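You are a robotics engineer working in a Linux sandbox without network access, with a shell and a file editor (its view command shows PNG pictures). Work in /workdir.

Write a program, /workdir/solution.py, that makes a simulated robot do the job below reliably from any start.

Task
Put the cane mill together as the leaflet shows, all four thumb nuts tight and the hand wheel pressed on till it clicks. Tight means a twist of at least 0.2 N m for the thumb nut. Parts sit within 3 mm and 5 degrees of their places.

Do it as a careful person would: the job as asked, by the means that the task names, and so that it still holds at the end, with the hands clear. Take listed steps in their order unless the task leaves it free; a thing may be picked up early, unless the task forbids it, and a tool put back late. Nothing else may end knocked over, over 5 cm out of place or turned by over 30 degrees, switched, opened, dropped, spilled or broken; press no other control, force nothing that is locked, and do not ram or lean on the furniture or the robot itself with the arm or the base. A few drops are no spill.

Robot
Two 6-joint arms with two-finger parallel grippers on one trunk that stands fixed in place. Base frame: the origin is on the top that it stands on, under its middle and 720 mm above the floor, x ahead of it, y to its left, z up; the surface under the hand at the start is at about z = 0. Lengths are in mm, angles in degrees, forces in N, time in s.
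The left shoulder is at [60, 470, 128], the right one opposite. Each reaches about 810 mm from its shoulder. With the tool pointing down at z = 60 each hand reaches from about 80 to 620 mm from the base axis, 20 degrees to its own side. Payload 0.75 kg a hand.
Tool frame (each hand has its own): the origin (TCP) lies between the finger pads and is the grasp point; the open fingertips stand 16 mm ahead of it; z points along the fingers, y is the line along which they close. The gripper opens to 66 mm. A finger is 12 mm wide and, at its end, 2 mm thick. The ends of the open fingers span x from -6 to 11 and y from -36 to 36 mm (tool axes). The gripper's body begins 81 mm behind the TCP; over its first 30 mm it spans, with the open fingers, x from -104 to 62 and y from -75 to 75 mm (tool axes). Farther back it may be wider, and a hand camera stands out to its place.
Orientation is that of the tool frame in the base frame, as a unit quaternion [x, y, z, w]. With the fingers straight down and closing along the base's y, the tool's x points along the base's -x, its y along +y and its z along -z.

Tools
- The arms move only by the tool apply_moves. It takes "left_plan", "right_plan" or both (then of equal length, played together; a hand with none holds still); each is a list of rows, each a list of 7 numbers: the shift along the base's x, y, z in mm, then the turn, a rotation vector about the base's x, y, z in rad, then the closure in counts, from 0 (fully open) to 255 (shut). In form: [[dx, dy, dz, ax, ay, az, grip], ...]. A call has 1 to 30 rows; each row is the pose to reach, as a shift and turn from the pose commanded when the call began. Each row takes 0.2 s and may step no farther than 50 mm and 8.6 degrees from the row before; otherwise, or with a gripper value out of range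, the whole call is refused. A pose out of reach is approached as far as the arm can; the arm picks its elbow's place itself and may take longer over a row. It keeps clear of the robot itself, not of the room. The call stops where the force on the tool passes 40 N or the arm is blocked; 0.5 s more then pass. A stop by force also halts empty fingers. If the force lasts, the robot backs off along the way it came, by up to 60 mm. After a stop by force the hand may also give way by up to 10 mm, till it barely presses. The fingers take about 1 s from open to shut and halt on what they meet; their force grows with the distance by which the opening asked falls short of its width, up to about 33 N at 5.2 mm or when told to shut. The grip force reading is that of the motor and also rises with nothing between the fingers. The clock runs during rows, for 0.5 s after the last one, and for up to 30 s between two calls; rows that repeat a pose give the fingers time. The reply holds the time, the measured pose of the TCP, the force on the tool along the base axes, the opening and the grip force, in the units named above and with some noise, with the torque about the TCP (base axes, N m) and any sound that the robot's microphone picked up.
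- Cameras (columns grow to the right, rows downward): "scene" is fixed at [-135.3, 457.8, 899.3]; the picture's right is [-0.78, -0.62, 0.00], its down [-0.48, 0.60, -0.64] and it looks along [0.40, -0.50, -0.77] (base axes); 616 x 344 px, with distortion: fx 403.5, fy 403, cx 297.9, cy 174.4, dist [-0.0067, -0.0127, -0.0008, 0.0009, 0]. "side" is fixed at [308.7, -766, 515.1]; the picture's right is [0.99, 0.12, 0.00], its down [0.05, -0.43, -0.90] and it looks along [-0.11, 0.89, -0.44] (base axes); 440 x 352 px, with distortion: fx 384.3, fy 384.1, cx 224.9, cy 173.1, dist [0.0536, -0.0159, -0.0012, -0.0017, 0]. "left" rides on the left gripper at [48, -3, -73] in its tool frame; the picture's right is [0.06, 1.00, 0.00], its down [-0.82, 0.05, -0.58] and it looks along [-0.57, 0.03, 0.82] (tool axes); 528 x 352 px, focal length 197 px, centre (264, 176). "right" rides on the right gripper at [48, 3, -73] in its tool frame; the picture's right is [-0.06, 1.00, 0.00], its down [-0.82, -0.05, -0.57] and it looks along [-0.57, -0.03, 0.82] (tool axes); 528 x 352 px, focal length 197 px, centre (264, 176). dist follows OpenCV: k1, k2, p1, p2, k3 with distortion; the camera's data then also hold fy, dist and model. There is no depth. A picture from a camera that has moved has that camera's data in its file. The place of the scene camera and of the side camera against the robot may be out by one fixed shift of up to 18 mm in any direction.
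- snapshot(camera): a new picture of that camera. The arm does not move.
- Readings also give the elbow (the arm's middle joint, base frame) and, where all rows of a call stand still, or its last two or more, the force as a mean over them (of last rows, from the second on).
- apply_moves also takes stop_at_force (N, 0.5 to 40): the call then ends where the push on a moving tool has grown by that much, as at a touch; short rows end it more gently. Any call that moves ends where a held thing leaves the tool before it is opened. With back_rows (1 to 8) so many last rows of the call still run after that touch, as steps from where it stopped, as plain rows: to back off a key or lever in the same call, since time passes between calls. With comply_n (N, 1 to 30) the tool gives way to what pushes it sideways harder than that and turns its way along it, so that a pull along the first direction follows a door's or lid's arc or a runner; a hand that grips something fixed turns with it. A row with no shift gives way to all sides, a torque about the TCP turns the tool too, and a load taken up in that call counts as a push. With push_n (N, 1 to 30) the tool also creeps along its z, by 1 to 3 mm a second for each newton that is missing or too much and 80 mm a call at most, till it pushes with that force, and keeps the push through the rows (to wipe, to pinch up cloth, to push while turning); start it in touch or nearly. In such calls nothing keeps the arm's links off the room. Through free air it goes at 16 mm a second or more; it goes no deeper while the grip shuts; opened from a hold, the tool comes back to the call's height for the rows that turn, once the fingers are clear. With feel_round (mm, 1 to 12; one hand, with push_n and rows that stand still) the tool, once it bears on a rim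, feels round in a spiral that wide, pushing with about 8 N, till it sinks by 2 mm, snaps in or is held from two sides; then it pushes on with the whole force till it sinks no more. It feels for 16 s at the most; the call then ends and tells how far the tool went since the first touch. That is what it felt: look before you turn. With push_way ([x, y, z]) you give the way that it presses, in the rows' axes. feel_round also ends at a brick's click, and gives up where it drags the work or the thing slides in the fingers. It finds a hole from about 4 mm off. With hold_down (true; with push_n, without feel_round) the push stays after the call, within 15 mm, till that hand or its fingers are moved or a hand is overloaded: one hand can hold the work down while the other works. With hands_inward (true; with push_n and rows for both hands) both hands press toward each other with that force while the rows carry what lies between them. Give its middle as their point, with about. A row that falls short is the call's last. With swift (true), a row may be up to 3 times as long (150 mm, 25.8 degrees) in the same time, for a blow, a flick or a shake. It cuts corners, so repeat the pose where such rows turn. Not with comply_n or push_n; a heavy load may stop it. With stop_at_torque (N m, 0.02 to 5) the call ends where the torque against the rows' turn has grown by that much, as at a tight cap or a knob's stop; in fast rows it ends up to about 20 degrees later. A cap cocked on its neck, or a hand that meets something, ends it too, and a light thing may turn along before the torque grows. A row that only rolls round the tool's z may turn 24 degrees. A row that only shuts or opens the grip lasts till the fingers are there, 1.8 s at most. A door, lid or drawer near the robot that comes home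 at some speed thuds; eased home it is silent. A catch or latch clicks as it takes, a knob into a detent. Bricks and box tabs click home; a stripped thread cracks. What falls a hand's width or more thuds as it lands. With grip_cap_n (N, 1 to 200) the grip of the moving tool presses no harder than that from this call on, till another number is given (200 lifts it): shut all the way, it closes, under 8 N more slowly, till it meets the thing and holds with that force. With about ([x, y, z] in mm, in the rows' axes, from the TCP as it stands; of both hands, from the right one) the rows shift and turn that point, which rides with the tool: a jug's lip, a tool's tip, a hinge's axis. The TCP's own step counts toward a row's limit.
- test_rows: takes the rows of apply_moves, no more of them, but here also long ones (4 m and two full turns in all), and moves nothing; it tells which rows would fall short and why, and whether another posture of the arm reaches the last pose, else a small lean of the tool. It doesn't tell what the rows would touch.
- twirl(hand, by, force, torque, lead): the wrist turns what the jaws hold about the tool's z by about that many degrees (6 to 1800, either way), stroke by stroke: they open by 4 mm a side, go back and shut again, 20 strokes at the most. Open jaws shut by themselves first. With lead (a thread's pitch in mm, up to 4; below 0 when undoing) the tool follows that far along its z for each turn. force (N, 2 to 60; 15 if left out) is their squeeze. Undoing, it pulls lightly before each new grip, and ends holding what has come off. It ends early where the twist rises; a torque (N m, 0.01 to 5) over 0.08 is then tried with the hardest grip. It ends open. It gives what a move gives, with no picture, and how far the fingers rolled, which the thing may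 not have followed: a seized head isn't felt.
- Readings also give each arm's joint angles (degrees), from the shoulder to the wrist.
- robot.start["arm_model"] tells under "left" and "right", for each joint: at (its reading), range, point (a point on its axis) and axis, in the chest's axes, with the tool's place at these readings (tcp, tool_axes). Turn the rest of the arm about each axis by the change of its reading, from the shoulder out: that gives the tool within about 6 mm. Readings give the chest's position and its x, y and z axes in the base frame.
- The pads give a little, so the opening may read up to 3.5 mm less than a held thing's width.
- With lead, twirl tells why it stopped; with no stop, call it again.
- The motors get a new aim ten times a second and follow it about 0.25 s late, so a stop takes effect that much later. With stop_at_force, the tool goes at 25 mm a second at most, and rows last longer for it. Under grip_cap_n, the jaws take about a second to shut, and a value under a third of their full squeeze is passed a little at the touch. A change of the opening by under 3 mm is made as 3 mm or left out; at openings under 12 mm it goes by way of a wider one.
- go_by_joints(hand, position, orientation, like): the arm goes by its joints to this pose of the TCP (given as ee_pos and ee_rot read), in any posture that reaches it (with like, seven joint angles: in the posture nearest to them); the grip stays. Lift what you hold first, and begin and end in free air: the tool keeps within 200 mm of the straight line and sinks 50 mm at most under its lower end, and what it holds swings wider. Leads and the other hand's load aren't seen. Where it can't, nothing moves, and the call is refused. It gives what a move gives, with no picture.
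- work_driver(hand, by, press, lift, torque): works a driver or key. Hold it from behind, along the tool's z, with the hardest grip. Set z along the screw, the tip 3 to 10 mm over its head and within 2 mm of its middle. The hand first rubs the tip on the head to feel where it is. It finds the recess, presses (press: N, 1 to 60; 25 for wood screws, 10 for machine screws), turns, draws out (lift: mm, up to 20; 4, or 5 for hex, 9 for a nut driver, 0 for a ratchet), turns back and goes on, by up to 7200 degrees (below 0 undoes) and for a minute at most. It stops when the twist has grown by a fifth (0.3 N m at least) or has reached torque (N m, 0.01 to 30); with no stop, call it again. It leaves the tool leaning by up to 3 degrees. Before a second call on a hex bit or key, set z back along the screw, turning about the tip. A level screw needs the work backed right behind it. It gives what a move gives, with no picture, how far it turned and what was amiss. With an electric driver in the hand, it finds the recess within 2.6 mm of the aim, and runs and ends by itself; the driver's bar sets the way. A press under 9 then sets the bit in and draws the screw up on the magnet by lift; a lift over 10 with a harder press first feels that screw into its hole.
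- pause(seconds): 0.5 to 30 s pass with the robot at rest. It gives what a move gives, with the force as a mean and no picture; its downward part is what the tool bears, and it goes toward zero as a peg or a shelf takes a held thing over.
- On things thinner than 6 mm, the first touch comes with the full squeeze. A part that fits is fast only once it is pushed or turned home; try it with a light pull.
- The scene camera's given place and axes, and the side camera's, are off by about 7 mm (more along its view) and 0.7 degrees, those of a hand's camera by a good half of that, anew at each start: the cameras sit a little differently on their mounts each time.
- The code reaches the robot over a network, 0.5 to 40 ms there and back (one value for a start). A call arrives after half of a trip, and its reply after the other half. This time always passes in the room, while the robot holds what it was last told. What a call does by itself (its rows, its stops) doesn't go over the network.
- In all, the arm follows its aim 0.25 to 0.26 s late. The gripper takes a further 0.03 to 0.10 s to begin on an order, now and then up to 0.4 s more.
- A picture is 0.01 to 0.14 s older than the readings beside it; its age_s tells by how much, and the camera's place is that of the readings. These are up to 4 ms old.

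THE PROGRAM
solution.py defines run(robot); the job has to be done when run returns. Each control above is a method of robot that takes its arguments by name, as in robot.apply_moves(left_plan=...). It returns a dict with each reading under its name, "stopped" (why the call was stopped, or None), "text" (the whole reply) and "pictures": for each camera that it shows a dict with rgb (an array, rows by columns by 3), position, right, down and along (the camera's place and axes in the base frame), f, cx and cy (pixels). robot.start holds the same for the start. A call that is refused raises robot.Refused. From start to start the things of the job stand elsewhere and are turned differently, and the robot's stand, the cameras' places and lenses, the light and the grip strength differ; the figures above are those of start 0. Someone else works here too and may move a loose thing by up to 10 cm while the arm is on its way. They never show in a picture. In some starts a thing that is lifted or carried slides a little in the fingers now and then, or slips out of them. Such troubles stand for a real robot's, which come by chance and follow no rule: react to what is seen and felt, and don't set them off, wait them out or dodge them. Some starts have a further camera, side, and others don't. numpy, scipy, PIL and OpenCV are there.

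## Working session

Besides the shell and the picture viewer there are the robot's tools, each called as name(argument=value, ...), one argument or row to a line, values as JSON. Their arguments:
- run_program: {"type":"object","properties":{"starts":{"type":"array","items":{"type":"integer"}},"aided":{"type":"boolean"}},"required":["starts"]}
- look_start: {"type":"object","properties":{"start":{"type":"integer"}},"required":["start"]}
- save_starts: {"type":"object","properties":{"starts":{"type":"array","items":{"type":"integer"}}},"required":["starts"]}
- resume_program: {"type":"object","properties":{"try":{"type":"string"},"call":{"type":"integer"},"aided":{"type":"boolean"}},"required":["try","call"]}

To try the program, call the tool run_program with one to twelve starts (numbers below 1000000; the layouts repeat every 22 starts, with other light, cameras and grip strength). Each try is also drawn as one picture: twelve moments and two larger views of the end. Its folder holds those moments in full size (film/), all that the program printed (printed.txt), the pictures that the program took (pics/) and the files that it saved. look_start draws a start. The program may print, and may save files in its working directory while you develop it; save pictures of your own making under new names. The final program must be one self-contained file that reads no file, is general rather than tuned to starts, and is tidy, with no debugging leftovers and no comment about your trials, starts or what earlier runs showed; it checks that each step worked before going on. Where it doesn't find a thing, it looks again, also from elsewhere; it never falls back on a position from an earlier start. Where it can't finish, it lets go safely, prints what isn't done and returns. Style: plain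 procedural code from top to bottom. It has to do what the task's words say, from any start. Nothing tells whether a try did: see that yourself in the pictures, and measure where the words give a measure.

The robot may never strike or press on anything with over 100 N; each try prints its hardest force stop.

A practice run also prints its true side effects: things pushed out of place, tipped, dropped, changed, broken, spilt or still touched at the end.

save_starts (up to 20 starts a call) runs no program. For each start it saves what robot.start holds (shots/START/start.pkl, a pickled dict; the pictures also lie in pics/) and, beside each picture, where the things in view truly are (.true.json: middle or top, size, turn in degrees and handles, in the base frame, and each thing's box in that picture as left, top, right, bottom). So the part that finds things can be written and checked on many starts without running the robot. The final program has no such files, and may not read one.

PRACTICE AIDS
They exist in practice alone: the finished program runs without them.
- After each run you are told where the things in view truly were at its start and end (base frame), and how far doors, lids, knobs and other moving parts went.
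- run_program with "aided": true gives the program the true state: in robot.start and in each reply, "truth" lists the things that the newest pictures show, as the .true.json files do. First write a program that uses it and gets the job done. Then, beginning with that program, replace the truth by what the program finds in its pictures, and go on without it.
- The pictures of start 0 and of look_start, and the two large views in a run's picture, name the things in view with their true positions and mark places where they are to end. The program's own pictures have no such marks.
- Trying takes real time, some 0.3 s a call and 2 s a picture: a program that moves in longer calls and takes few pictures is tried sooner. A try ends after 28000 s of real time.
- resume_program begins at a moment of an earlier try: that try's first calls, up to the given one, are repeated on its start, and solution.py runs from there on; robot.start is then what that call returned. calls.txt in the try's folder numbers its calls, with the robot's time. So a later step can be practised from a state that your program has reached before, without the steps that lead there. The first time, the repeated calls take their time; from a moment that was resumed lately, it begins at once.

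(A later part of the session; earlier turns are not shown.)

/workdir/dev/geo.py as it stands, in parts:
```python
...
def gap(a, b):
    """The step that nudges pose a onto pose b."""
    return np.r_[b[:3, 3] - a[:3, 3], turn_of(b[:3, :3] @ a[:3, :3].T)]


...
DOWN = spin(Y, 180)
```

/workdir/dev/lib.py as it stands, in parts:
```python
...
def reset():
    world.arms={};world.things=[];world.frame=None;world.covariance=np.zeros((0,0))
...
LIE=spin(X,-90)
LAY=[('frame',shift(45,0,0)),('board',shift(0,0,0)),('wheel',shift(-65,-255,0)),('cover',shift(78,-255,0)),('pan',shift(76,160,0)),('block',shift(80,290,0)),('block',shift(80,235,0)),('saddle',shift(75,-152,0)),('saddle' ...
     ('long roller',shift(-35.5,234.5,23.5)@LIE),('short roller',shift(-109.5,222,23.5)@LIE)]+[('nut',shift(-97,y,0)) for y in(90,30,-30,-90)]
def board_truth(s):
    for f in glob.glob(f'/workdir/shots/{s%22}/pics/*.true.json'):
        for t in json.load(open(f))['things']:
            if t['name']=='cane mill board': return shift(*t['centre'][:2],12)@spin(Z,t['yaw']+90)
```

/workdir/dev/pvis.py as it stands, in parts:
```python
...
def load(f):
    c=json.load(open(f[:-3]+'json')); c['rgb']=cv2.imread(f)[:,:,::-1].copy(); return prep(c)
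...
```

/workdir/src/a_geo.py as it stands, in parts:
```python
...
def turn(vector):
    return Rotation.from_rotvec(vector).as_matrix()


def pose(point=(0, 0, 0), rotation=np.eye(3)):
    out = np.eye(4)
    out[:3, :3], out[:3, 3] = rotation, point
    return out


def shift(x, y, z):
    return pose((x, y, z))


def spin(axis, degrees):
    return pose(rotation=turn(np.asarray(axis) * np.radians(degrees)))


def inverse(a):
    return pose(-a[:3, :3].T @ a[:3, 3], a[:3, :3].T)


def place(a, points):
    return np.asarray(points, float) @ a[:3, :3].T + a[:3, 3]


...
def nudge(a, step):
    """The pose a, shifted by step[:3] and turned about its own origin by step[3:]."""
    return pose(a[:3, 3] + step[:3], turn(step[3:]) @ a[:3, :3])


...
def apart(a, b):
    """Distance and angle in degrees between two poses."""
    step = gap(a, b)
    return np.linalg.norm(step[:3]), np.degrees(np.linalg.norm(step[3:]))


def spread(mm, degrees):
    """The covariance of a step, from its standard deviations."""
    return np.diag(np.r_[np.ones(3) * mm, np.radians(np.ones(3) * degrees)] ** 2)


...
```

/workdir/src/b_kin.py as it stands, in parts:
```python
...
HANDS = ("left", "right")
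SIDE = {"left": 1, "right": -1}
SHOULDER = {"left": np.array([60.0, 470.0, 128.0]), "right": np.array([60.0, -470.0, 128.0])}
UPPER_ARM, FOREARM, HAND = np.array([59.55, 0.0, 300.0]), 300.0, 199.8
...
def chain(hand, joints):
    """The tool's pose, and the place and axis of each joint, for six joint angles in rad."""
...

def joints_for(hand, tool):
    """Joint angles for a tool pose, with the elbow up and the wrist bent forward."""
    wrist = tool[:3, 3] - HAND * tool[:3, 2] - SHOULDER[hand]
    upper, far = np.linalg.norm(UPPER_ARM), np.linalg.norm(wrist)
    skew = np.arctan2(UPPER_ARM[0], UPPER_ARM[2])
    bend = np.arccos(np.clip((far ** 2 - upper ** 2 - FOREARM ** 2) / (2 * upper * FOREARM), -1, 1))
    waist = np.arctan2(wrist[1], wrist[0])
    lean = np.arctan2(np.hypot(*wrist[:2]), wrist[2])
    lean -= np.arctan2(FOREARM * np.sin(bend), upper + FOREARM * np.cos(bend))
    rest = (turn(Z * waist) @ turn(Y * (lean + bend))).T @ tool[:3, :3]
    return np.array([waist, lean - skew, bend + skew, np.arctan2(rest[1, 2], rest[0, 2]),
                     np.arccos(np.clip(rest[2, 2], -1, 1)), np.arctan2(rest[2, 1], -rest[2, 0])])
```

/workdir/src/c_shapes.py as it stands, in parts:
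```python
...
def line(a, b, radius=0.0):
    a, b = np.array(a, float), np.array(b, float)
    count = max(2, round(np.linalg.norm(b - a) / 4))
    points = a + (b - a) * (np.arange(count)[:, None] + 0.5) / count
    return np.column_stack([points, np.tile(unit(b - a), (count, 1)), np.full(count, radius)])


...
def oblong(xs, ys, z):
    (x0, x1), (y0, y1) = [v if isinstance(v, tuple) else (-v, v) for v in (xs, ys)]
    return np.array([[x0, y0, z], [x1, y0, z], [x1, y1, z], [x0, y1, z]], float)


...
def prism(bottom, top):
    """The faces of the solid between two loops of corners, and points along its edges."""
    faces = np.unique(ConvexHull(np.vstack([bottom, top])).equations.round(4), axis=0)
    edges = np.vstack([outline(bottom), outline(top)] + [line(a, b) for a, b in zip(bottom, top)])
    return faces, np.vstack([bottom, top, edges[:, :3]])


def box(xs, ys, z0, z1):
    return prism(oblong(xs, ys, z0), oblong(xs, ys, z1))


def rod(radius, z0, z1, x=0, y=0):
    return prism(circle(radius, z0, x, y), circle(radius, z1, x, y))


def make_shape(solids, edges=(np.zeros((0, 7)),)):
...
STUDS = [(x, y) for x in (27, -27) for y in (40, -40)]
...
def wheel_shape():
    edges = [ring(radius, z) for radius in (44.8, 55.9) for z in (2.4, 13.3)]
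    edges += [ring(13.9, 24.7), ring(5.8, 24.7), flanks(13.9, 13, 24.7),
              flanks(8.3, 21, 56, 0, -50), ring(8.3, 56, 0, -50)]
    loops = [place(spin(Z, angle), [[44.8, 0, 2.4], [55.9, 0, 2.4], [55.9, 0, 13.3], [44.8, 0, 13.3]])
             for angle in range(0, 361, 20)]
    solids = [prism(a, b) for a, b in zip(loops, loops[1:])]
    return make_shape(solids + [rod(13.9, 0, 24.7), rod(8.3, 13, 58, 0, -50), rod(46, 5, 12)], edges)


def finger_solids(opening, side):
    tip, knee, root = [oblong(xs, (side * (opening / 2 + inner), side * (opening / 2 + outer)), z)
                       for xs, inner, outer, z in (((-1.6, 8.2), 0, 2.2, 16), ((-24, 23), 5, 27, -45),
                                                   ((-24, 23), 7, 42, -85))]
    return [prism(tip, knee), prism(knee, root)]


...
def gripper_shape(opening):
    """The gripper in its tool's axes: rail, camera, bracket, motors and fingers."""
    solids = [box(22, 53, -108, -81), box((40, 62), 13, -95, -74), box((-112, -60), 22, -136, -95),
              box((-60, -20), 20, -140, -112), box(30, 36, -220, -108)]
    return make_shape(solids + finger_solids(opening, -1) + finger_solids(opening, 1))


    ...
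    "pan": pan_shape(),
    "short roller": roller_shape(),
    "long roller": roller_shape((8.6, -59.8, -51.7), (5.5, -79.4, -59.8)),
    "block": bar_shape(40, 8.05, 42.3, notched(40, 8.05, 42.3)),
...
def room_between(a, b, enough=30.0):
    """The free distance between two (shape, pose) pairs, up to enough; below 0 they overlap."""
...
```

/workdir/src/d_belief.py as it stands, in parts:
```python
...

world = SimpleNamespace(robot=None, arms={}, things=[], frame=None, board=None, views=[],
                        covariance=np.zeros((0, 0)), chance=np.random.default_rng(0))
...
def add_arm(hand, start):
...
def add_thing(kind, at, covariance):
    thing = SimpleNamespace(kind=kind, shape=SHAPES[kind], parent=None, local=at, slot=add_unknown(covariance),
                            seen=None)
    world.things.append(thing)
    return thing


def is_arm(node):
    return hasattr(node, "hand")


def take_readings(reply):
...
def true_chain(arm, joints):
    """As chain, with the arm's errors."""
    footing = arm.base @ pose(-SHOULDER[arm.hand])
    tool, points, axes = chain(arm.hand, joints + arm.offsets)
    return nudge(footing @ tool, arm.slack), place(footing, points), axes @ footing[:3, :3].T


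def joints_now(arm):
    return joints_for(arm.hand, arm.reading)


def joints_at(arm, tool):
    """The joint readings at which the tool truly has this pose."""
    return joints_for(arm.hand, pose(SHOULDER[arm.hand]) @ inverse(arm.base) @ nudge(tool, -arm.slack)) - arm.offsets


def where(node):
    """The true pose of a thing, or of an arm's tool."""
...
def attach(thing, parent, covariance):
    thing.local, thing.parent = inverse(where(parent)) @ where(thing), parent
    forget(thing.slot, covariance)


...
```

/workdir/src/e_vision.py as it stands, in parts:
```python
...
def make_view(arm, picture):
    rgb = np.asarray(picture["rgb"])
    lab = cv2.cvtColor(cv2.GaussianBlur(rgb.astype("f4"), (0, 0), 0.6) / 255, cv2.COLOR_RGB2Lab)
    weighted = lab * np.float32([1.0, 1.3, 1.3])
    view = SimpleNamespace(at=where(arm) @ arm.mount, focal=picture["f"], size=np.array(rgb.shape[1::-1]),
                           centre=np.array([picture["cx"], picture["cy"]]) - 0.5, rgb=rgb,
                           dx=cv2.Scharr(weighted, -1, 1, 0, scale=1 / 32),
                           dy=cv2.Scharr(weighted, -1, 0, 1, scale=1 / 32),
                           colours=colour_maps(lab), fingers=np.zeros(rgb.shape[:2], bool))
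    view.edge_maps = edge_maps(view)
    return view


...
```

```bash
cd /workdir/src; python3 - <<'E'
s=open('c_shapes.py').read()
a=s.index('    loops = [place(spin(Z, angle)'); b=s.index('def finger_solids')
s=s[:a]+'''    loops = [place(spin(Z, angle), [[44.8, 0, 2.4], [55.9, 0, 2.4], [55.9, 0, 13.3], [44.8, 0, 13.3]])
             for angle in range(0, 361, 20)]
    solids = [prism(a, b) for a, b in zip(loops, loops[1:])]
    for angle in range(-90, 270, 72):
        low, high = [place(spin(Z, angle), oblong((14, 45), 4, z)) for z in (3, 10)]
        solids.append(prism(low, high))
        edges += [line(high[0], high[1]), line(high[2], high[3])]
    return make_shape(solids + [rod(13.9, 0, 24.7), rod(8.3, 13, 58, 0, -50)], edges)


'''+s[b:]
open('c_shapes.py','w').write(s)

s=open('b_kin.py').read()
a=s.index('def joints_for')
s=s[:a]+'''def joints_for(hand, tools):
    """Joint angles for one tool pose or an array of them, with the elbow up and the wrist bent forward."""
    wrist = tools[..., :3, 3] - HAND * tools[..., :3, 2] - SHOULDER[hand]
    upper, far = np.linalg.norm(UPPER_ARM), np.linalg.norm(wrist, axis=-1)
    bend = np.arccos(np.clip((far ** 2 - upper ** 2 - FOREARM ** 2) / (2 * upper * FOREARM), -1, 1))
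    waist = np.arctan2(wrist[..., 1], wrist[..., 0])
    lean = np.arccos(wrist[..., 2] / far) - np.arctan2(FOREARM * np.sin(bend), upper + FOREARM * np.cos(bend))
    forearm = turn(np.outer(waist, Z)) @ turn(np.outer(lean + bend, Y))
    rest = forearm.reshape(tools[..., :3, :3].shape).swapaxes(-1, -2) @ tools[..., :3, :3]
    skew = np.arctan2(UPPER_ARM[0], UPPER_ARM[2])
    return np.stack([waist, lean - skew, bend + skew, np.arctan2(rest[..., 1, 2], rest[..., 0, 2]),
                     np.arccos(np.clip(rest[..., 2, 2], -1, 1)), np.arctan2(rest[..., 2, 1], -rest[..., 2, 0])], axis=-1)


def strain(hand, joints):
    """A cost that grows as the joints near their limits, and is infinite beyond them."""
    waist, _, elbow, roll, pitch, spindle = np.moveaxis(np.degrees(joints), -1, 0)
    margins = np.stack([(75 + SIDE[hand] * waist) / 7, (elbow - 33) / 20, (165 - elbow) / 15, (155 - abs(roll)) / 20,
                        (pitch - 15) / 20, (122 - pitch) / 8, (168 - abs(spindle)) / 25])
    return np.where(margins.min(axis=0) < 0, np.inf, 2 * (np.maximum(1 - margins, 0) ** 2).sum(axis=0))
'''
open('b_kin.py','w').write(s)

s=open('d_belief.py').read()
s=s.replace('''def joints_at(arm, tool):
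    """The joint readings at which the tool truly has this pose."""
    return joints_for(arm.hand, pose(SHOULDER[arm.hand]) @ inverse(arm.base) @ nudge(tool, -arm.slack)) - arm.offsets
''','''def joints_at(arm, tools):
    """The joint readings at which the tool truly has this pose, or each of these."""
    tools = np.array(tools)
    tools[..., :3, 3] -= arm.slack[:3]
    tools[..., :3, :3] = turn(-arm.slack[3:]) @ tools[..., :3, :3]
    return joints_for(arm.hand, pose(SHOULDER[arm.hand]) @ inverse(arm.base) @ tools) - arm.offsets
''')
open('d_belief.py','w').write(s)
s=open('e_vision.py').read()
s=s.replace('view = SimpleNamespace(at=where(arm) @ arm.mount, focal','view = SimpleNamespace(arm=arm, joints=joints_now(arm), at=where(arm) @ arm.mount,\n                           focal')
open('e_vision.py','w').write(s)
E
cat > g_move.py <<'E'
# ---------------------------------------------------------------- moving

FOREARM_SHAPE = make_shape([rod(34, -FOREARM, 20)])
TABLE = make_shape([box((-200, 800), 800, -8, 0)])
TRUNK = make_shape([rod(52, 0, 500)])
LEAFLET = make_shape([box((378, 600), (-260, 300), 0, 205),
                      prism(oblong((382, 600), (-225, 265), 200), oblong((478, 600), (-225, 265), 470))])
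CRADLE = make_shape([box(23, 22, 0, 8)])


def arm_bodies(arm, joints, opening):
    """The gripper and the forearm as (shape, pose) pairs."""
    tool, points, axes = true_chain(arm, joints)
    forearm = pose(points[3], np.column_stack([np.cross(axes[4], axes[3]), axes[4], axes[3]]))
    return [(gripper_shape(round(opening)), tool), (FOREARM_SHAPE, forearm)]


def held_by(arm):
    return [thing for thing in world.things if thing.parent is arm]


def obstacles(arm=None, but=None):
    """What stands in the way, as (shape, pose) pairs; for an arm, the other arm too."""
    bodies = [(shape, np.eye(4)) for shape in (TABLE, TRUNK, LEAFLET)] + world.fixtures
    bodies += [(thing.shape, where(thing)) for thing in world.things if thing is not but and not is_arm(thing.parent)]
    for other in world.arms.values():
        if arm is not None and other is not arm:
            bodies += arm_bodies(other, joints_now(other), other.opening)
    return bodies


def rooms(bodies, others, enough):
    """The free distance from the bodies to each of the others, up to enough."""
    out = np.full(len(others), float(enough))
    middles = np.array([place(at, shape.middle) for shape, at in others])
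    radii = np.array([shape.radius for shape, _ in others])
    for shape, at in bodies:
        within = place(inverse(at), middles)
        outside = np.linalg.norm(within - np.clip(within, shape.low, shape.high), axis=1)
        for index in np.flatnonzero(outside < radii + enough):
            out[index] = room_between((shape, at), others[index], out[index])
    return out


def call(name, **arguments):
    reply = getattr(world.robot, name)(**arguments)
    take_readings(reply)
    return reply


def follow(arm, path, **options):
    """Plays a path of joint angles as changes from its first entry. Tells whether it ran to its end."""
    poses = [chain(arm.hand, joints)[0] for joints in path]
    for first in range(0, len(poses) - 1, 30):
        rows = [[*gap(poses[first], later), arm.grip] for later in poses[first + 1:first + 31]]
        arm.reply = call("apply_moves", **{arm.hand + "_plan": rows}, **options)
        if arm.reply["stopped"] or "out of reach" in arm.reply["text"]:
            return False
    return True


def glide(arm, goal, pace=12.0, **options):
    """Moves the tool straight to a pose, pace mm a row."""
    start = where(arm)
    mm, degrees = apart(start, goal)
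    shares = np.linspace(0, 1, 2 + int(max(mm / pace, degrees / 4)))
    return follow(arm, joints_at(arm, [nudge(start, share * gap(start, goal)) for share in shares]), **options)


def home_in(arm, goal, mm, degrees=1.5, tries=8, point=(0, 0, 0)):
    """Repeats what is left of the way, as the soft joints stop short, until a point of the tool is there."""
    for _ in range(tries):
        off = np.linalg.norm(place(where(arm), point) - place(goal, point))
        if off < mm and apart(where(arm), goal)[1] < degrees:
            return True
        if not glide(arm, goal):
            return False
    return False


def set_opening(arm, opening):
    arm.grip = 255 if opening == 0 else int(np.clip((66 - opening) / 0.257, 0, 255))
    follow(arm, [joints_now(arm)] * 2)


def joint_path(arm, corners):
    """Joint angles along straight runs between the corners, eased at both ends, one for each row."""
    fine = np.vstack([np.linspace(a, b, 12)[:-1] for a, b in zip(corners, corners[1:])] + corners[-1:])
    tools = [chain(arm.hand, joints)[0] for joints in fine]
    rows = np.cumsum([0] + [np.max(np.array(apart(a, b)) / [28, 6.5]) + 1e-6 for a, b in zip(tools, tools[1:])])
    shares = np.linspace(0, 1, int(1.25 * rows[-1]) + 3)
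    marks = rows[-1] * (shares - 0.2 * np.sin(2 * np.pi * shares) / (2 * np.pi))
    return np.column_stack([np.interp(marks, rows, angles) for angles in fine.T])


def detours(start, end):
    """Lists of corners from start to end: straight, then with the arm raised, then at random."""
    raised = np.radians([0, -1, 0, 0, 1, 0])
    yield [start, end]
    for first, last in sorted(itertools.product((0, 8, 16, 28), repeat=2), key=sum)[1:]:
        yield [start, start + first * raised, end + last * raised, end]
    for _ in range(200):
        scatter = np.radians(world.chance.normal(0, [8, 12, 12, 5, 12, 30], (2, 6)))
        yield [start, start + 12 * raised + scatter[0], end + 12 * raised + scatter[1], end]


def travel(arm, goal, margin=22.0):
    """Takes the tool, and what it holds, to a pose along a path with room around it."""
    others, loads = obstacles(arm), held_by(arm)

    def room(joints):
        bodies = arm_bodies(arm, joints, arm.opening)
        return rooms(bodies + [(load.shape, bodies[0][1] @ load.local) for load in loads], others, margin)

    start, end = joints_now(arm), joints_at(arm, goal)
    needed = np.minimum(room(start), room(end)) - 3
    for corners in detours(start, end):
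        if any(np.isinf(strain(arm.hand, corner)) for corner in corners[1:-1]):
            continue
        path = joint_path(arm, corners)
        order = world.chance.permutation(2 * len(path) - 1)
        if all((room((path[index // 2] + path[(index + 1) // 2]) / 2) >= needed).all() for index in order):
            return follow(arm, path)
    raise RuntimeError(f"the {arm.hand} hand finds no free path")


def park(arm):
    travel(arm, shift(210, SIDE[arm.hand] * 380, 230) @ DOWN)
E
cat > h_plan.py <<'E'
# ---------------------------------------------------------------- choosing grips

PINCH = (3.3, 0, 10)
ABOVE = 50.0


def grips_at(points, facings, leans, width, pinch=PINCH):
    """Tool poses in a part's axes that pinch it at the points; the first point and no lean cost least."""
    return [SimpleNamespace(at=pose(point) @ facing @ spin(Y, lean) @ inverse(pose(pinch)), width=width,
                            cost=(lean / 22) ** 2 + np.linalg.norm(np.subtract(point, points[0])) / 25)
            for point, facing, lean in itertools.product(points, facings, leans)]


def from_above(every, first=0):
    return [spin(Z, yaw) @ DOWN for yaw in range(first, 360, every)]


def along_bar(z):
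    return [(x, 0, z) for x in (0, -10, 10, -20, 20)]


LEANS = range(-32, 33, 8)
ROLLER_GRIPS = grips_at([(0, 0, z) for z in (5, -5, 13)], [spin(Z, yaw) @ spin(Y, 90) @ spin(Z, flip)
                        for yaw in range(0, 360, 10) for flip in (0, 180)], (-20, -10, 0, 10, 20), 37.8)
GRIPS = {
    "pan": [grip for x in (-57.3, 57.3) for grip in grips_at([(x, 0, 14)], from_above(180, 90), (-6, 0, 6), 1.5)],
    "short roller": ROLLER_GRIPS,
    "long roller": ROLLER_GRIPS,
    "block": grips_at(along_bar(31), from_above(180), LEANS, 16),
    "saddle": grips_at(along_bar(16), from_above(180), LEANS, 16),
    "cover": grips_at([(0, 0, 12.5)], from_above(30), LEANS, 16.7),
    "nut": grips_at([(0, 0, 10.5)], from_above(20), LEANS, 25.7),
    "wheel": grips_at([(0, 0, 19)], from_above(18), (0,), 27.8),
}


def strain_along(arm, tools, away):
    """The strain of reaching each of the tool poses from that far away."""
    tilt = np.degrees(np.arccos(np.clip(-tools[..., 2, 2], -1, 1))) if away[2] else 0
    return sum(strain(arm.hand, joints_at(arm, at)) for at in (tools, pose(away) @ tools)) / 2 + (tilt / 30) ** 2


def crowding(arm, tool, away, opening, others):
    """A cost for how close the arm comes to the others on that way to a pose; infinite if it would touch."""
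    free = np.min([rooms(arm_bodies(arm, joints_at(arm, pose(share * away) @ tool), opening), others, 12)
                   for share in (0, 0.2, 0.5, 1)], axis=0)
    return np.inf if free.min() < 1 else ((12 - free) ** 2).sum() / 30


def carry_costs(starts, goals, grips, away):
    """The cost of each hand, grip, start and goal, before obstacles are counted."""
    holds = np.array([grip.at for grip in grips])[:, None]
    return np.array([strain_along(arm, np.array(starts) @ holds, ABOVE * Z)[:, :, None]
                     + strain_along(arm, np.array(goals) @ holds, away)[:, None]
                     for arm in world.arms.values()]) + np.array([grip.cost for grip in grips])[:, None, None]


def plan_carry(thing, start, goals, grips, away):
    """The best hand, grip and goal for taking the thing from start to a goal, or None."""
    costs, others = carry_costs([start], goals, grips, away)[:, :, 0], obstacles(but=thing)
    best, lifting = None, {}
    for index in np.argsort(costs, axis=None)[:150]:
        hand, which, goal = np.unravel_index(index, costs.shape)
        arm, grip, cost = world.arms[HANDS[hand]], grips[which], costs[hand, which, goal]
        if cost >= (best.cost - 0.3 if best else np.inf):
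            break
        if (hand, which) not in lifting:
            lifting[hand, which] = crowding(arm, start @ grip.at, ABOVE * Z, grip.width + 20,
                                            others + [(thing.shape, start)])
        cost += lifting[hand, which]
        if cost < (best.cost if best else np.inf):
            cost += crowding(arm, goals[goal] @ grip.at, away, grip.width + 6, others)
        if cost < (best.cost if best else np.inf):
            best = SimpleNamespace(arm=arm, grip=grip, goal=goals[goal], cost=cost)
    return best


def plan_stopover(thing, goals, grips, away):
    """A plan for putting the thing down on the board at a spot from which it can go to a goal, or None."""
    board, others = where(world.board), obstacles(but=thing)
    lying = spin(Z, 0) @ RESTS[thing.kind][0]
    lying[2, 3] = -place(lying, thing.shape.skin)[:, 2].min()
    yaws = [0] if thing.kind == "nut" else range(0, 180, 30)
    spots = [board @ shift(x, y, 0) @ spin(Z, yaw) @ lying
             for x in range(-90, 91, 15) for y in range(-240, 241, 15) for yaw in yaws]
    spots = [spot for spot in spots if rooms([(thing.shape, shift(0, 0, 8) @ spot)], others, 7.5).min() > 7]
    costs = (carry_costs([where(thing)], spots, GRIPS[thing.kind], ABOVE * Z).min(axis=(0, 1, 2))
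             + carry_costs(spots, goals, grips, away).min(axis=(0, 1, 3))
             + [apart(spot, where(thing))[0] / 400 for spot in spots])
    best = None
    for index in np.argsort(costs)[:25]:
        if costs[index] >= (best.cost - 1 if best else np.inf):
            break
        first = plan_carry(thing, where(thing), [spots[index]], GRIPS[thing.kind], ABOVE * Z)
        second = first and plan_carry(thing, spots[index], goals, grips, away)
        if second and (best is None or first.cost + second.cost < best.cost):
            best, first.cost = first, first.cost + second.cost
    return best
E
sed -i 's/frame=None, board=None, views=\[\],/frame=None, board=None, views=[], fixtures=[],/' d_belief.py
cat > ../dev/t9.py <<'E'
from lib import *
SEATS={'pan':([shift(0,0,19.5)@spin(Z,a) for a in(0,180)],150),'short roller':([shift(0,0,75)@LIE@spin(Z,a) for a in range(0,360,10)],115),
 'long roller':([shift(0,0,117)@LIE@spin(Z,a) for a in range(0,360,10)],75)}
def setup(s):
    st=pickle.load(open(f'/workdir/shots/{s}/start.pkl','rb')); reset()
    for h in HANDS: add_arm(h,st); world.arms[h].reading=shift(210,SIDE[h]*380,230)@DOWN
    B=board_truth(s)
    for k,T in LAY: add_thing(k,B@T,spread(1,1))
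    world.frame,world.board=world.things[:2]; world.fixtures=[(CRADLE,B@shift(*T[:2,3],0)) for k,T in LAY if 'roller' in k]
def desc(p):
    if p is None: return 'None'
    T=p.goal@p.grip.at
    return f"{p.arm.hand} cost {p.cost:.1f} gripcost {p.grip.cost:.1f} z {T[:3,2]} x {T[:3,0]} goal {(inverse(where(world.board))@p.goal)[:2,3]}"
for s in map(int,sys.argv[1:]):
    setup(s); F=where(world.frame); print('start',s,F[:3,3])
    steps=[('pan',*SEATS['pan']),('short roller',*SEATS['short roller'])]
    steps+=[('block',[shift(0,y,75+4)@spin(Z,a) for a in(0,180)],100) for y in(-40,40)]+[('long roller',*SEATS['long roller'])]
    steps+=[('saddle',[shift(0,y,117+10)@spin(Z,a) for a in(0,180)],50) for y in(40,-40)]+[('cover',[shift(0,0,141)@spin(Z,a) for a in(0,180)],35)]
    steps+=[('nut',[shift(x,y,144)@spin(Z,a) for a in range(0,360,20)],32) for x,y in STUDS]+[('wheel',[shift(0,-59.8,117)@spin(X,90)],None)]
    for k,goals,rise in steps:
        t0=time.time(); goals=[F@g for g in goals]; away=rise*Z if rise else -45*F[:3,1]
        th=min((t for t in world.things if t.kind==k and t.parent is None),key=lambda t:apart(where(t),goals[0])[0])
        grips=grips_at([(0,0,9)],from_above(20),(0,),25.7,(0,0,10)) if k=='nut' else GRIPS[k]
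        p=plan_carry(th,where(th),goals,grips,away)
        if p is None:
            q=plan_stopover(th,goals,grips,away); print('   stop:',desc(q))
            if q: th.local=q.goal; p=plan_carry(th,where(th),goals,grips,away)
        print(' ',k,desc(p),f'{time.time()-t0:.1f}s'); th.local=goals[0]@shift(0,0,{'block':-4,'saddle':-10}.get(k,0)); attach(th,world.frame,spread(1,1))
E
cd ../dev; (python3 t9.py 0 4 > /tmp/o1 2>&1 & python3 t9.py 17 > /tmp/o2 2>&1; wait; cat /tmp/o1 /tmp/o2)
```

```text
start 0 [266.89  -3.14  12.  ]
  pan left cost 5.5 gripcost 0.0 z [ 0.  0. -1.] x [-0.07 -1.   -0.  ] goal [45.  0.] 0.2s
  short roller left cost 2.6 gripcost 0.0 z [ 0.  0. -1.] x [0.07 1.   0.  ] goal [45.  0.] 1.1s
   stop: left cost 7.1 gripcost 0.1 z [ 0.08  0.12 -0.99] x [0.55 0.82 0.14] goal [ 30. 150.]
  block right cost 6.6 gripcost 1.2 z [-0.41  0.03 -0.91] x [ 0.91 -0.06 -0.41] goal [ 45. -40.] 19.8s
  block left cost 1.8 gripcost 0.5 z [ 0.14 -0.01 -0.99] x [ 0.99 -0.07  0.14] goal [45. 40.] 0.3s
  long roller left cost 0.7 gripcost 0.0 z [ 0.17 -0.01 -0.98] x [0.07 1.   0.  ] goal [45.  0.] 0.3s
  saddle right cost 9.0 gripcost 2.0 z [ 0.41 -0.03 -0.91] x [ 0.91 -0.06  0.41] goal [45. 40.] 0.1s
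  saddle right cost 3.7 gripcost 0.8 z [-0.  0. -1.] x [ 1.   -0.07 -0.  ] goal [ 45. -40.] 1.0s
  cover right cost 3.8 gripcost 0.0 z [ 0. -0. -1.] x [-0.44  0.9  -0.  ] goal [45.  0.] 0.6s
   stop: left cost 14.0 gripcost 0.5 z [-0.22 -0.16 -0.96] x [-0.78 -0.57  0.28] goal [-30. 150.]
  nut left cost 6.3 gripcost 0.0 z [-0.  0. -1.] x [ 1.   -0.07 -0.  ] goal [72. 40.] 44.9s
   stop: right cost 15.8 gripcost 1.2 z [-0.29  0.28 -0.91] x [ 0.66 -0.63 -0.41] goal [ -15. -165.]
  nut right cost 6.3 gripcost 0.0 z [-0.  0. -1.] x [ 1.   -0.07 -0.  ] goal [ 72. -40.] 41.9s
   stop: left cost 12.7 gripcost 0.5 z [-0.26 -0.08 -0.96] x [-0.92 -0.26  0.28] goal [-30. 165.]
  nut left cost 6.3 gripcost 0.0 z [ 0. -0. -1.] x [-1.    0.07 -0.  ] goal [18. 40.] 56.3s
   stop: right cost 13.4 gripcost 0.5 z [-0.25  0.11 -0.96] x [-0.88  0.39  0.28] goal [ -15. -150.]
  nut right cost 6.3 gripcost 0.0 z [ 0. -0. -1.] x [-1.    0.07 -0.  ] goal [ 18. -40.] 43.0s
  wheel right cost 2.8 gripcost 0.0 z [ 0.07  1.   -0.  ] x [-0.81  0.06 -0.59] goal [ 45.  -59.8] 0.1s
start 4 [258.99 -30.21  12.  ]
  pan left cost 8.0 gripcost 0.0 z [-0.  0. -1.] x [ 0.02 -1.   -0.  ] goal [45.  0.] 0.1s
  short roller left cost 6.2 gripcost 0.6 z [ 0.   -0.17 -0.98] x [-0.02  0.98 -0.17] goal [45.  0.] 1.2s
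   stop: left cost 4.1 gripcost 0.0 z [-0. -0. -1.] x [ 0.48  0.87 -0.  ] goal [ 30. 150.]
  block right cost 3.8 gripcost 0.5 z [-0.28 -0.   -0.96] x [ 0.96  0.02 -0.28] goal [ 45. -40.] 8.1s
  block left cost 1.3 gripcost 0.0 z [-0. -0. -1.] x [ 1.    0.02 -0.  ] goal [45. 40.] 0.1s
  long roller left cost 1.8 gripcost 0.6 z [ 0.   -0.17 -0.98] x [-0.02  0.98 -0.17] goal [45.  0.] 0.3s
  saddle right cost 4.7 gripcost 0.8 z [-0. -0. -1.] x [ 1.    0.02 -0.  ] goal [45. 40.] 0.5s
  saddle right cost 3.4 gripcost 0.8 z [-0. -0. -1.] x [ 1.    0.02 -0.  ] goal [ 45. -40.] 0.9s
  cover right cost 3.5 gripcost 0.0 z [-0. -0. -1.] x [ 1.    0.02 -0.  ] goal [45.  0.] 0.5s
   stop: left cost 17.4 gripcost 1.2 z [-0.31 -0.27 -0.91] x [ 0.69  0.6  -0.41] goal [ 30. 165.]
  nut left cost 6.6 gripcost 0.0 z [-0. -0. -1.] x [ 1.    0.02 -0.  ] goal [72. 40.] 34.9s
   stop: right cost 14.2 gripcost 0.5 z [-0.21  0.17 -0.96] x [-0.75  0.6   0.28] goal [   0. -165.]
  nut right cost 6.3 gripcost 0.0 z [-0. -0. -1.] x [ 1.    0.02 -0.  ] goal [ 72. -40.] 40.5s
   stop: left cost 14.1 gripcost 0.5 z [-0.26 -0.1  -0.96] x [-0.9  -0.34  0.28] goal [  0. 165.]
  nut left cost 6.4 gripcost 0.0 z [ 0.  0. -1.] x [-1.   -0.02 -0.  ] goal [18. 40.] 40.8s
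   stop: right cost 12.8 gripcost 0.5 z [-0.26  0.09 -0.96] x [-0.91  0.31  0.28] goal [ -15. -165.]
  nut right cost 6.3 gripcost 0.0 z [ 0.  0. -1.] x [-1.   -0.02 -0.  ] goal [ 18. -40.] 44.3s
  wheel right cost 2.7 gripcost 0.0 z [-0.02  1.   -0.  ] x [-0.31 -0.01 -0.95] goal [ 45.  -59.8] 0.2s
start 17 [256.  47.  12.]
  pan left cost 4.1 gripcost 0.0 z [-0. -0. -1.] x [ 0.  1. -0.] goal [45.  0.] 0.2s
  short roller left cost 2.7 gripcost 0.0 z [ 0.  0. -1.] x [-0.  1.  0.] goal [45.  0.] 0.7s
  block left cost 0.9 gripcost 0.0 z [-0.  0. -1.] x [ 1. -0. -0.] goal [ 45. -40.] 0.1s
  block left cost 1.0 gripcost 0.0 z [ 0.  0. -1.] x [-1.  0. -0.] goal [45. 40.] 0.2s
  long roller left cost 0.4 gripcost 0.0 z [ 0.  0. -1.] x [-0.  1.  0.] goal [45.  0.] 0.3s
   stop: right cost 6.9 gripcost 0.0 z [-0. -0. -1.] x [ 0.  1. -0.] goal [  75. -150.]
  saddle left cost 6.4 gripcost 2.0 z [-0.41  0.   -0.91] x [ 0.91 -0.   -0.41] goal [45. 40.] 21.5s
  saddle right cost 4.8 gripcost 0.8 z [-0.  0. -1.] x [ 1. -0. -0.] goal [ 45. -40.] 0.4s
  cover right cost 5.9 gripcost 0.5 z [ 0.    0.28 -0.96] x [-0.   -0.96 -0.28] goal [45.  0.] 0.3s
   stop: left cost 14.2 gripcost 0.5 z [-0.21 -0.18 -0.96] x [-0.74 -0.62  0.28] goal [-30. 150.]
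  nut left cost 6.3 gripcost 0.0 z [-0.  0. -1.] x [ 1. -0. -0.] goal [72. 40.] 43.7s
   stop: left cost 18.0 gripcost 2.1 z [-0.26 -0.46 -0.85] x [ 0.42  0.73 -0.53] goal [  0. 150.]
  nut left cost 6.7 gripcost 0.0 z [-0.  0. -1.] x [ 1. -0. -0.] goal [ 72. -40.] 38.7s
   stop: left cost 12.8 gripcost 0.5 z [-0.26 -0.09 -0.96] x [-0.9  -0.33  0.28] goal [-30. 150.]
  nut left cost 6.3 gripcost 0.0 z [ 0. -0. -1.] x [-1.  0. -0.] goal [18. 40.] 52.1s
   stop: right cost 14.8 gripcost 0.5 z [-0.26  0.09 -0.96] x [-0.9   0.33  0.28] goal [   0. -150.]
  nut right cost 6.7 gripcost 0.0 z [-0.  0. -1.] x [ 1. -0. -0.] goal [ 18. -40.] 42.0s
  wheel right cost 3.2 gripcost 0.0 z [ 0.  1. -0.] x [-0.81 -0.   -0.59] goal [ 45.  -59.8] 0.2s
```

```bash
cd /workdir && ls -la . src dev runs | head -100 && wc -l src/*.py && cat src/a_geo.py src/b_kin.py
```

```text
.:
total 40
drwxr-xr-x  8 agent agent 4096 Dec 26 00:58 .
drwxr-xr-x 22 root  root  4096 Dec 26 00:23 ..
drwxr-xr-x  2 agent agent 4096 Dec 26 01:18 dev
drwxr-xr-x  2 agent agent 4096 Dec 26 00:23 pics
drwxr-xr-x 18 agent agent 4096 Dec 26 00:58 runs
drwxr-xr-x 20 agent agent 4096 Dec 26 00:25 shots
-rw-r--r--  1 agent agent 4833 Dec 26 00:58 solution.py
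drwxr-xr-x  2 agent agent 4096 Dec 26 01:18 src
drwxr-xr-x  3 agent agent 4096 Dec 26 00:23 start0

dev:
total 120
drwxr-xr-x 2 agent agent  4096 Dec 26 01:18 .
drwxr-xr-x 8 agent agent  4096 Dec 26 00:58 ..
-rw-r--r-- 1 agent agent  3877 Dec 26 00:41 ba.py
-rw-r--r-- 1 agent agent 20275 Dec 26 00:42 ba0.pkl
-rw-r--r-- 1 agent agent  1874 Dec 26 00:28 base0.py
-rw-r--r-- 1 agent agent   281 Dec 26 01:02 build.py
-rw-r--r-- 1 agent agent  1238 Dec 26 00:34 geo.py
-rw-r--r-- 1 agent agent  1864 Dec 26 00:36 kin.py
-rw-r--r-- 1 agent agent  1964 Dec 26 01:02 lib.py
-rw-r--r-- 1 agent agent   369 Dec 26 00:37 logwrap.py
-rw-r--r-- 1 agent agent   687 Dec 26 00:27 mont.py
-rw-r--r-- 1 agent agent   497 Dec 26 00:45 plot.py
-rw-r--r-- 1 agent agent  6140 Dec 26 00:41 pmodels.py
-rw-r--r-- 1 agent agent  6199 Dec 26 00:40 pvis.py
-rw-r--r-- 1 agent agent   188 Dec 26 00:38 rlog.py
-rw-r--r-- 1 agent agent  1613 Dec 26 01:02 t1.py
-rw-r--r-- 1 agent agent  3067 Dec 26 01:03 t2.py
-rw-r--r-- 1 agent agent  2196 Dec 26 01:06 t3.py
-rw-r--r-- 1 agent agent  1561 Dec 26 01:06 t4.py
-rw-r--r-- 1 agent agent   615 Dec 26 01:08 t5.py
-rw-r--r-- 1 agent agent  1691 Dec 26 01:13 t6.py
-rw-r--r-- 1 agent agent   953 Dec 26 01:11 t7.py
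-rw-r--r-- 1 agent agent  1260 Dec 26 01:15 t8.py
-rw-r--r-- 1 agent agent  2118 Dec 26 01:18 t9.py

runs:
total 72
drwxr-xr-x 18 agent agent 4096 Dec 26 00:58 .
drwxr-xr-x  8 agent agent 4096 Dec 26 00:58 ..
drwxr-xr-x  3 agent agent 4096 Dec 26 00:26 002_start1
drwxr-xr-x  4 agent agent 4096 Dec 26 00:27 003_start0
drwxr-xr-x  4 agent agent 4096 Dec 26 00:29 004_start0
drwxr-xr-x  4 agent agent 4096 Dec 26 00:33 005_start0
drwxr-xr-x  4 agent agent 4096 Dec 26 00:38 006_start0
drwxr-xr-x  4 agent agent 4096 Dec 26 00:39 007_start0
drwxr-xr-x  4 agent agent 4096 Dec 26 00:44 008_start0
drwxr-xr-x  4 agent agent 4096 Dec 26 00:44 008_start1
drwxr-xr-x  4 agent agent 4096 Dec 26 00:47 009_start0
drwxr-xr-x  4 agent agent 4096 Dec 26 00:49 010_start0
drwxr-xr-x  4 agent agent 4096 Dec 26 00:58 011_start0
drwxr-xr-x  4 agent agent 4096 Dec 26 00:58 011_start1
drwxr-xr-x  4 agent agent 4096 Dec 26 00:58 011_start2
drwxr-xr-x  4 agent agent 4096 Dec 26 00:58 011_start3
drwxr-xr-x  4 agent agent 4096 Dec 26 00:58 011_start4
drwxr-xr-x  4 agent agent 4096 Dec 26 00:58 011_start5

src:
total 76
drwxr-xr-x 2 agent agent 4096 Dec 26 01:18 .
drwxr-xr-x 8 agent agent 4096 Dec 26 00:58 ..
-rw-r--r-- 1 agent agent 1981 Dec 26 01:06 a_geo.py
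-rw-r--r-- 1 agent agent 2370 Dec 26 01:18 b_kin.py
-rw-r--r-- 1 agent agent 9101 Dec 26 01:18 c_shapes.py
-rw-r--r-- 1 agent agent 5887 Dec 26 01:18 d_belief.py
-rw-r--r-- 1 agent agent 8890 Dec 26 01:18 e_vision.py
-rw-r--r-- 1 agent agent 8729 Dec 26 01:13 f_look.py
-rw-r--r-- 1 agent agent 5761 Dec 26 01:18 g_move.py
-rw-r--r-- 1 agent agent 5134 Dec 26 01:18 h_plan.py
   73 src/a_geo.py
   40 src/b_kin.py
  198 src/c_shapes.py
  145 src/d_belief.py
  157 src/e_vision.py
  165 src/f_look.py
  128 src/g_move.py
   98 src/h_plan.py
 1004 total
"""Puts the hand cane mill together.

The hand cameras' pictures are matched with edge models of the parts. One Kalman filter turns the
matches into the places of the parts and the errors of the two arms. Grips and paths are chosen
against solid models, and each step is looked at before the next one begins.
Lengths are in mm; a pose is a 4 x 4 matrix; a step is a shift and a rotation vector.
"""
import functools
import itertools
from types import SimpleNamespace

import cv2
import numpy as np
from scipy.spatial import ConvexHull
from scipy.spatial.transform import Rotation

# ---------------------------------------------------------------- poses

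X, Y, Z = np.eye(3)


def turn(vector):
    return Rotation.from_rotvec(vector).as_matrix()


def pose(point=(0, 0, 0), rotation=np.eye(3)):
    out = np.eye(4)
    out[:3, :3], out[:3, 3] = rotation, point
    return out


def shift(x, y, z):
    return pose((x, y, z))


def spin(axis, degrees):
    return pose(rotation=turn(np.asarray(axis) * np.radians(degrees)))


def inverse(a):
    return pose(-a[:3, :3].T @ a[:3, 3], a[:3, :3].T)


def place(a, points):
    return np.asarray(points, float) @ a[:3, :3].T + a[:3, 3]


def unit(v):
    return v / np.maximum(np.linalg.norm(v, axis=-1, keepdims=True), 1e-9)


def nudge(a, step):
    """The pose a, shifted by step[:3] and turned about its own origin by step[3:]."""
    return pose(a[:3, 3] + step[:3], turn(step[3:]) @ a[:3, :3])


def gap(a, b):
    """The step that nudges pose a onto pose b."""
    return np.r_[b[:3, 3] - a[:3, 3], Rotation.from_matrix(b[:3, :3] @ a[:3, :3].T).as_rotvec()]


def apart(a, b):
    """Distance and angle in degrees between two poses."""
    step = gap(a, b)
    return np.linalg.norm(step[:3]), np.degrees(np.linalg.norm(step[3:]))


def spread(mm, degrees):
    """The covariance of a step, from its standard deviations."""
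    return np.diag(np.r_[np.ones(3) * mm, np.radians(np.ones(3) * degrees)] ** 2)


DOWN = spin(Y, 180)
# ---------------------------------------------------------------- the arms' geometry

HANDS = ("left", "right")
SIDE = {"left": 1, "right": -1}
SHOULDER = {"left": np.array([60.0, 470.0, 128.0]), "right": np.array([60.0, -470.0, 128.0])}
UPPER_ARM, FOREARM, HAND = np.array([59.55, 0.0, 300.0]), 300.0, 199.8
JOINT_AXES = (Z, Y, Y, Z, Y, Z)
JOINT_LINKS = (0 * Z, 0 * Z, UPPER_ARM, FOREARM * Z, 0 * Z, 0 * Z)


def chain(hand, joints):
    """The tool's pose, and the place and axis of each joint, for six joint angles in rad."""
    at, points, axes = pose(SHOULDER[hand]), [], []
    for link, axis, rotation in zip(JOINT_LINKS, JOINT_AXES, turn(np.array(JOINT_AXES) * joints[:, None])):
        at = at @ pose(link, rotation)
        points.append(at[:3, 3])
        axes.append(at[:3, :3] @ axis)
    return at @ shift(0, 0, HAND), np.array(points), np.array(axes)


def joints_for(hand, tools):
    """Joint angles for one tool pose or an array of them, with the elbow up and the wrist bent forward."""
    wrist = tools[..., :3, 3] - HAND * tools[..., :3, 2] - SHOULDER[hand]
    upper, far = np.linalg.norm(UPPER_ARM), np.linalg.norm(wrist, axis=-1)
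    bend = np.arccos(np.clip((far ** 2 - upper ** 2 - FOREARM ** 2) / (2 * upper * FOREARM), -1, 1))
    waist = np.arctan2(wrist[..., 1], wrist[..., 0])
    lean = np.arccos(wrist[..., 2] / far) - np.arctan2(FOREARM * np.sin(bend), upper + FOREARM * np.cos(bend))
    forearm = turn(np.outer(waist, Z)) @ turn(np.outer(lean + bend, Y))
    rest = forearm.reshape(tools[..., :3, :3].shape).swapaxes(-1, -2) @ tools[..., :3, :3]
    skew = np.arctan2(UPPER_ARM[0], UPPER_ARM[2])
    return np.stack([waist, lean - skew, bend + skew, np.arctan2(rest[..., 1, 2], rest[..., 0, 2]),
                     np.arccos(np.clip(rest[..., 2, 2], -1, 1)), np.arctan2(rest[..., 2, 1], -rest[..., 2, 0])], axis=-1)


def strain(hand, joints):
    """A cost that grows as the joints near their limits, and is infinite beyond them."""
    waist, _, elbow, roll, pitch, spindle = np.moveaxis(np.degrees(joints), -1, 0)
    margins = np.stack([(75 + SIDE[hand] * waist) / 7, (elbow - 33) / 20, (165 - elbow) / 15, (155 - abs(roll)) / 20,
                        (pitch - 15) / 20, (122 - pitch) / 8, (168 - abs(spindle)) / 25])
    return np.where(margins.min(axis=0) < 0, np.inf, 2 * (np.maximum(1 - margins, 0) ** 2).sum(axis=0))
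```

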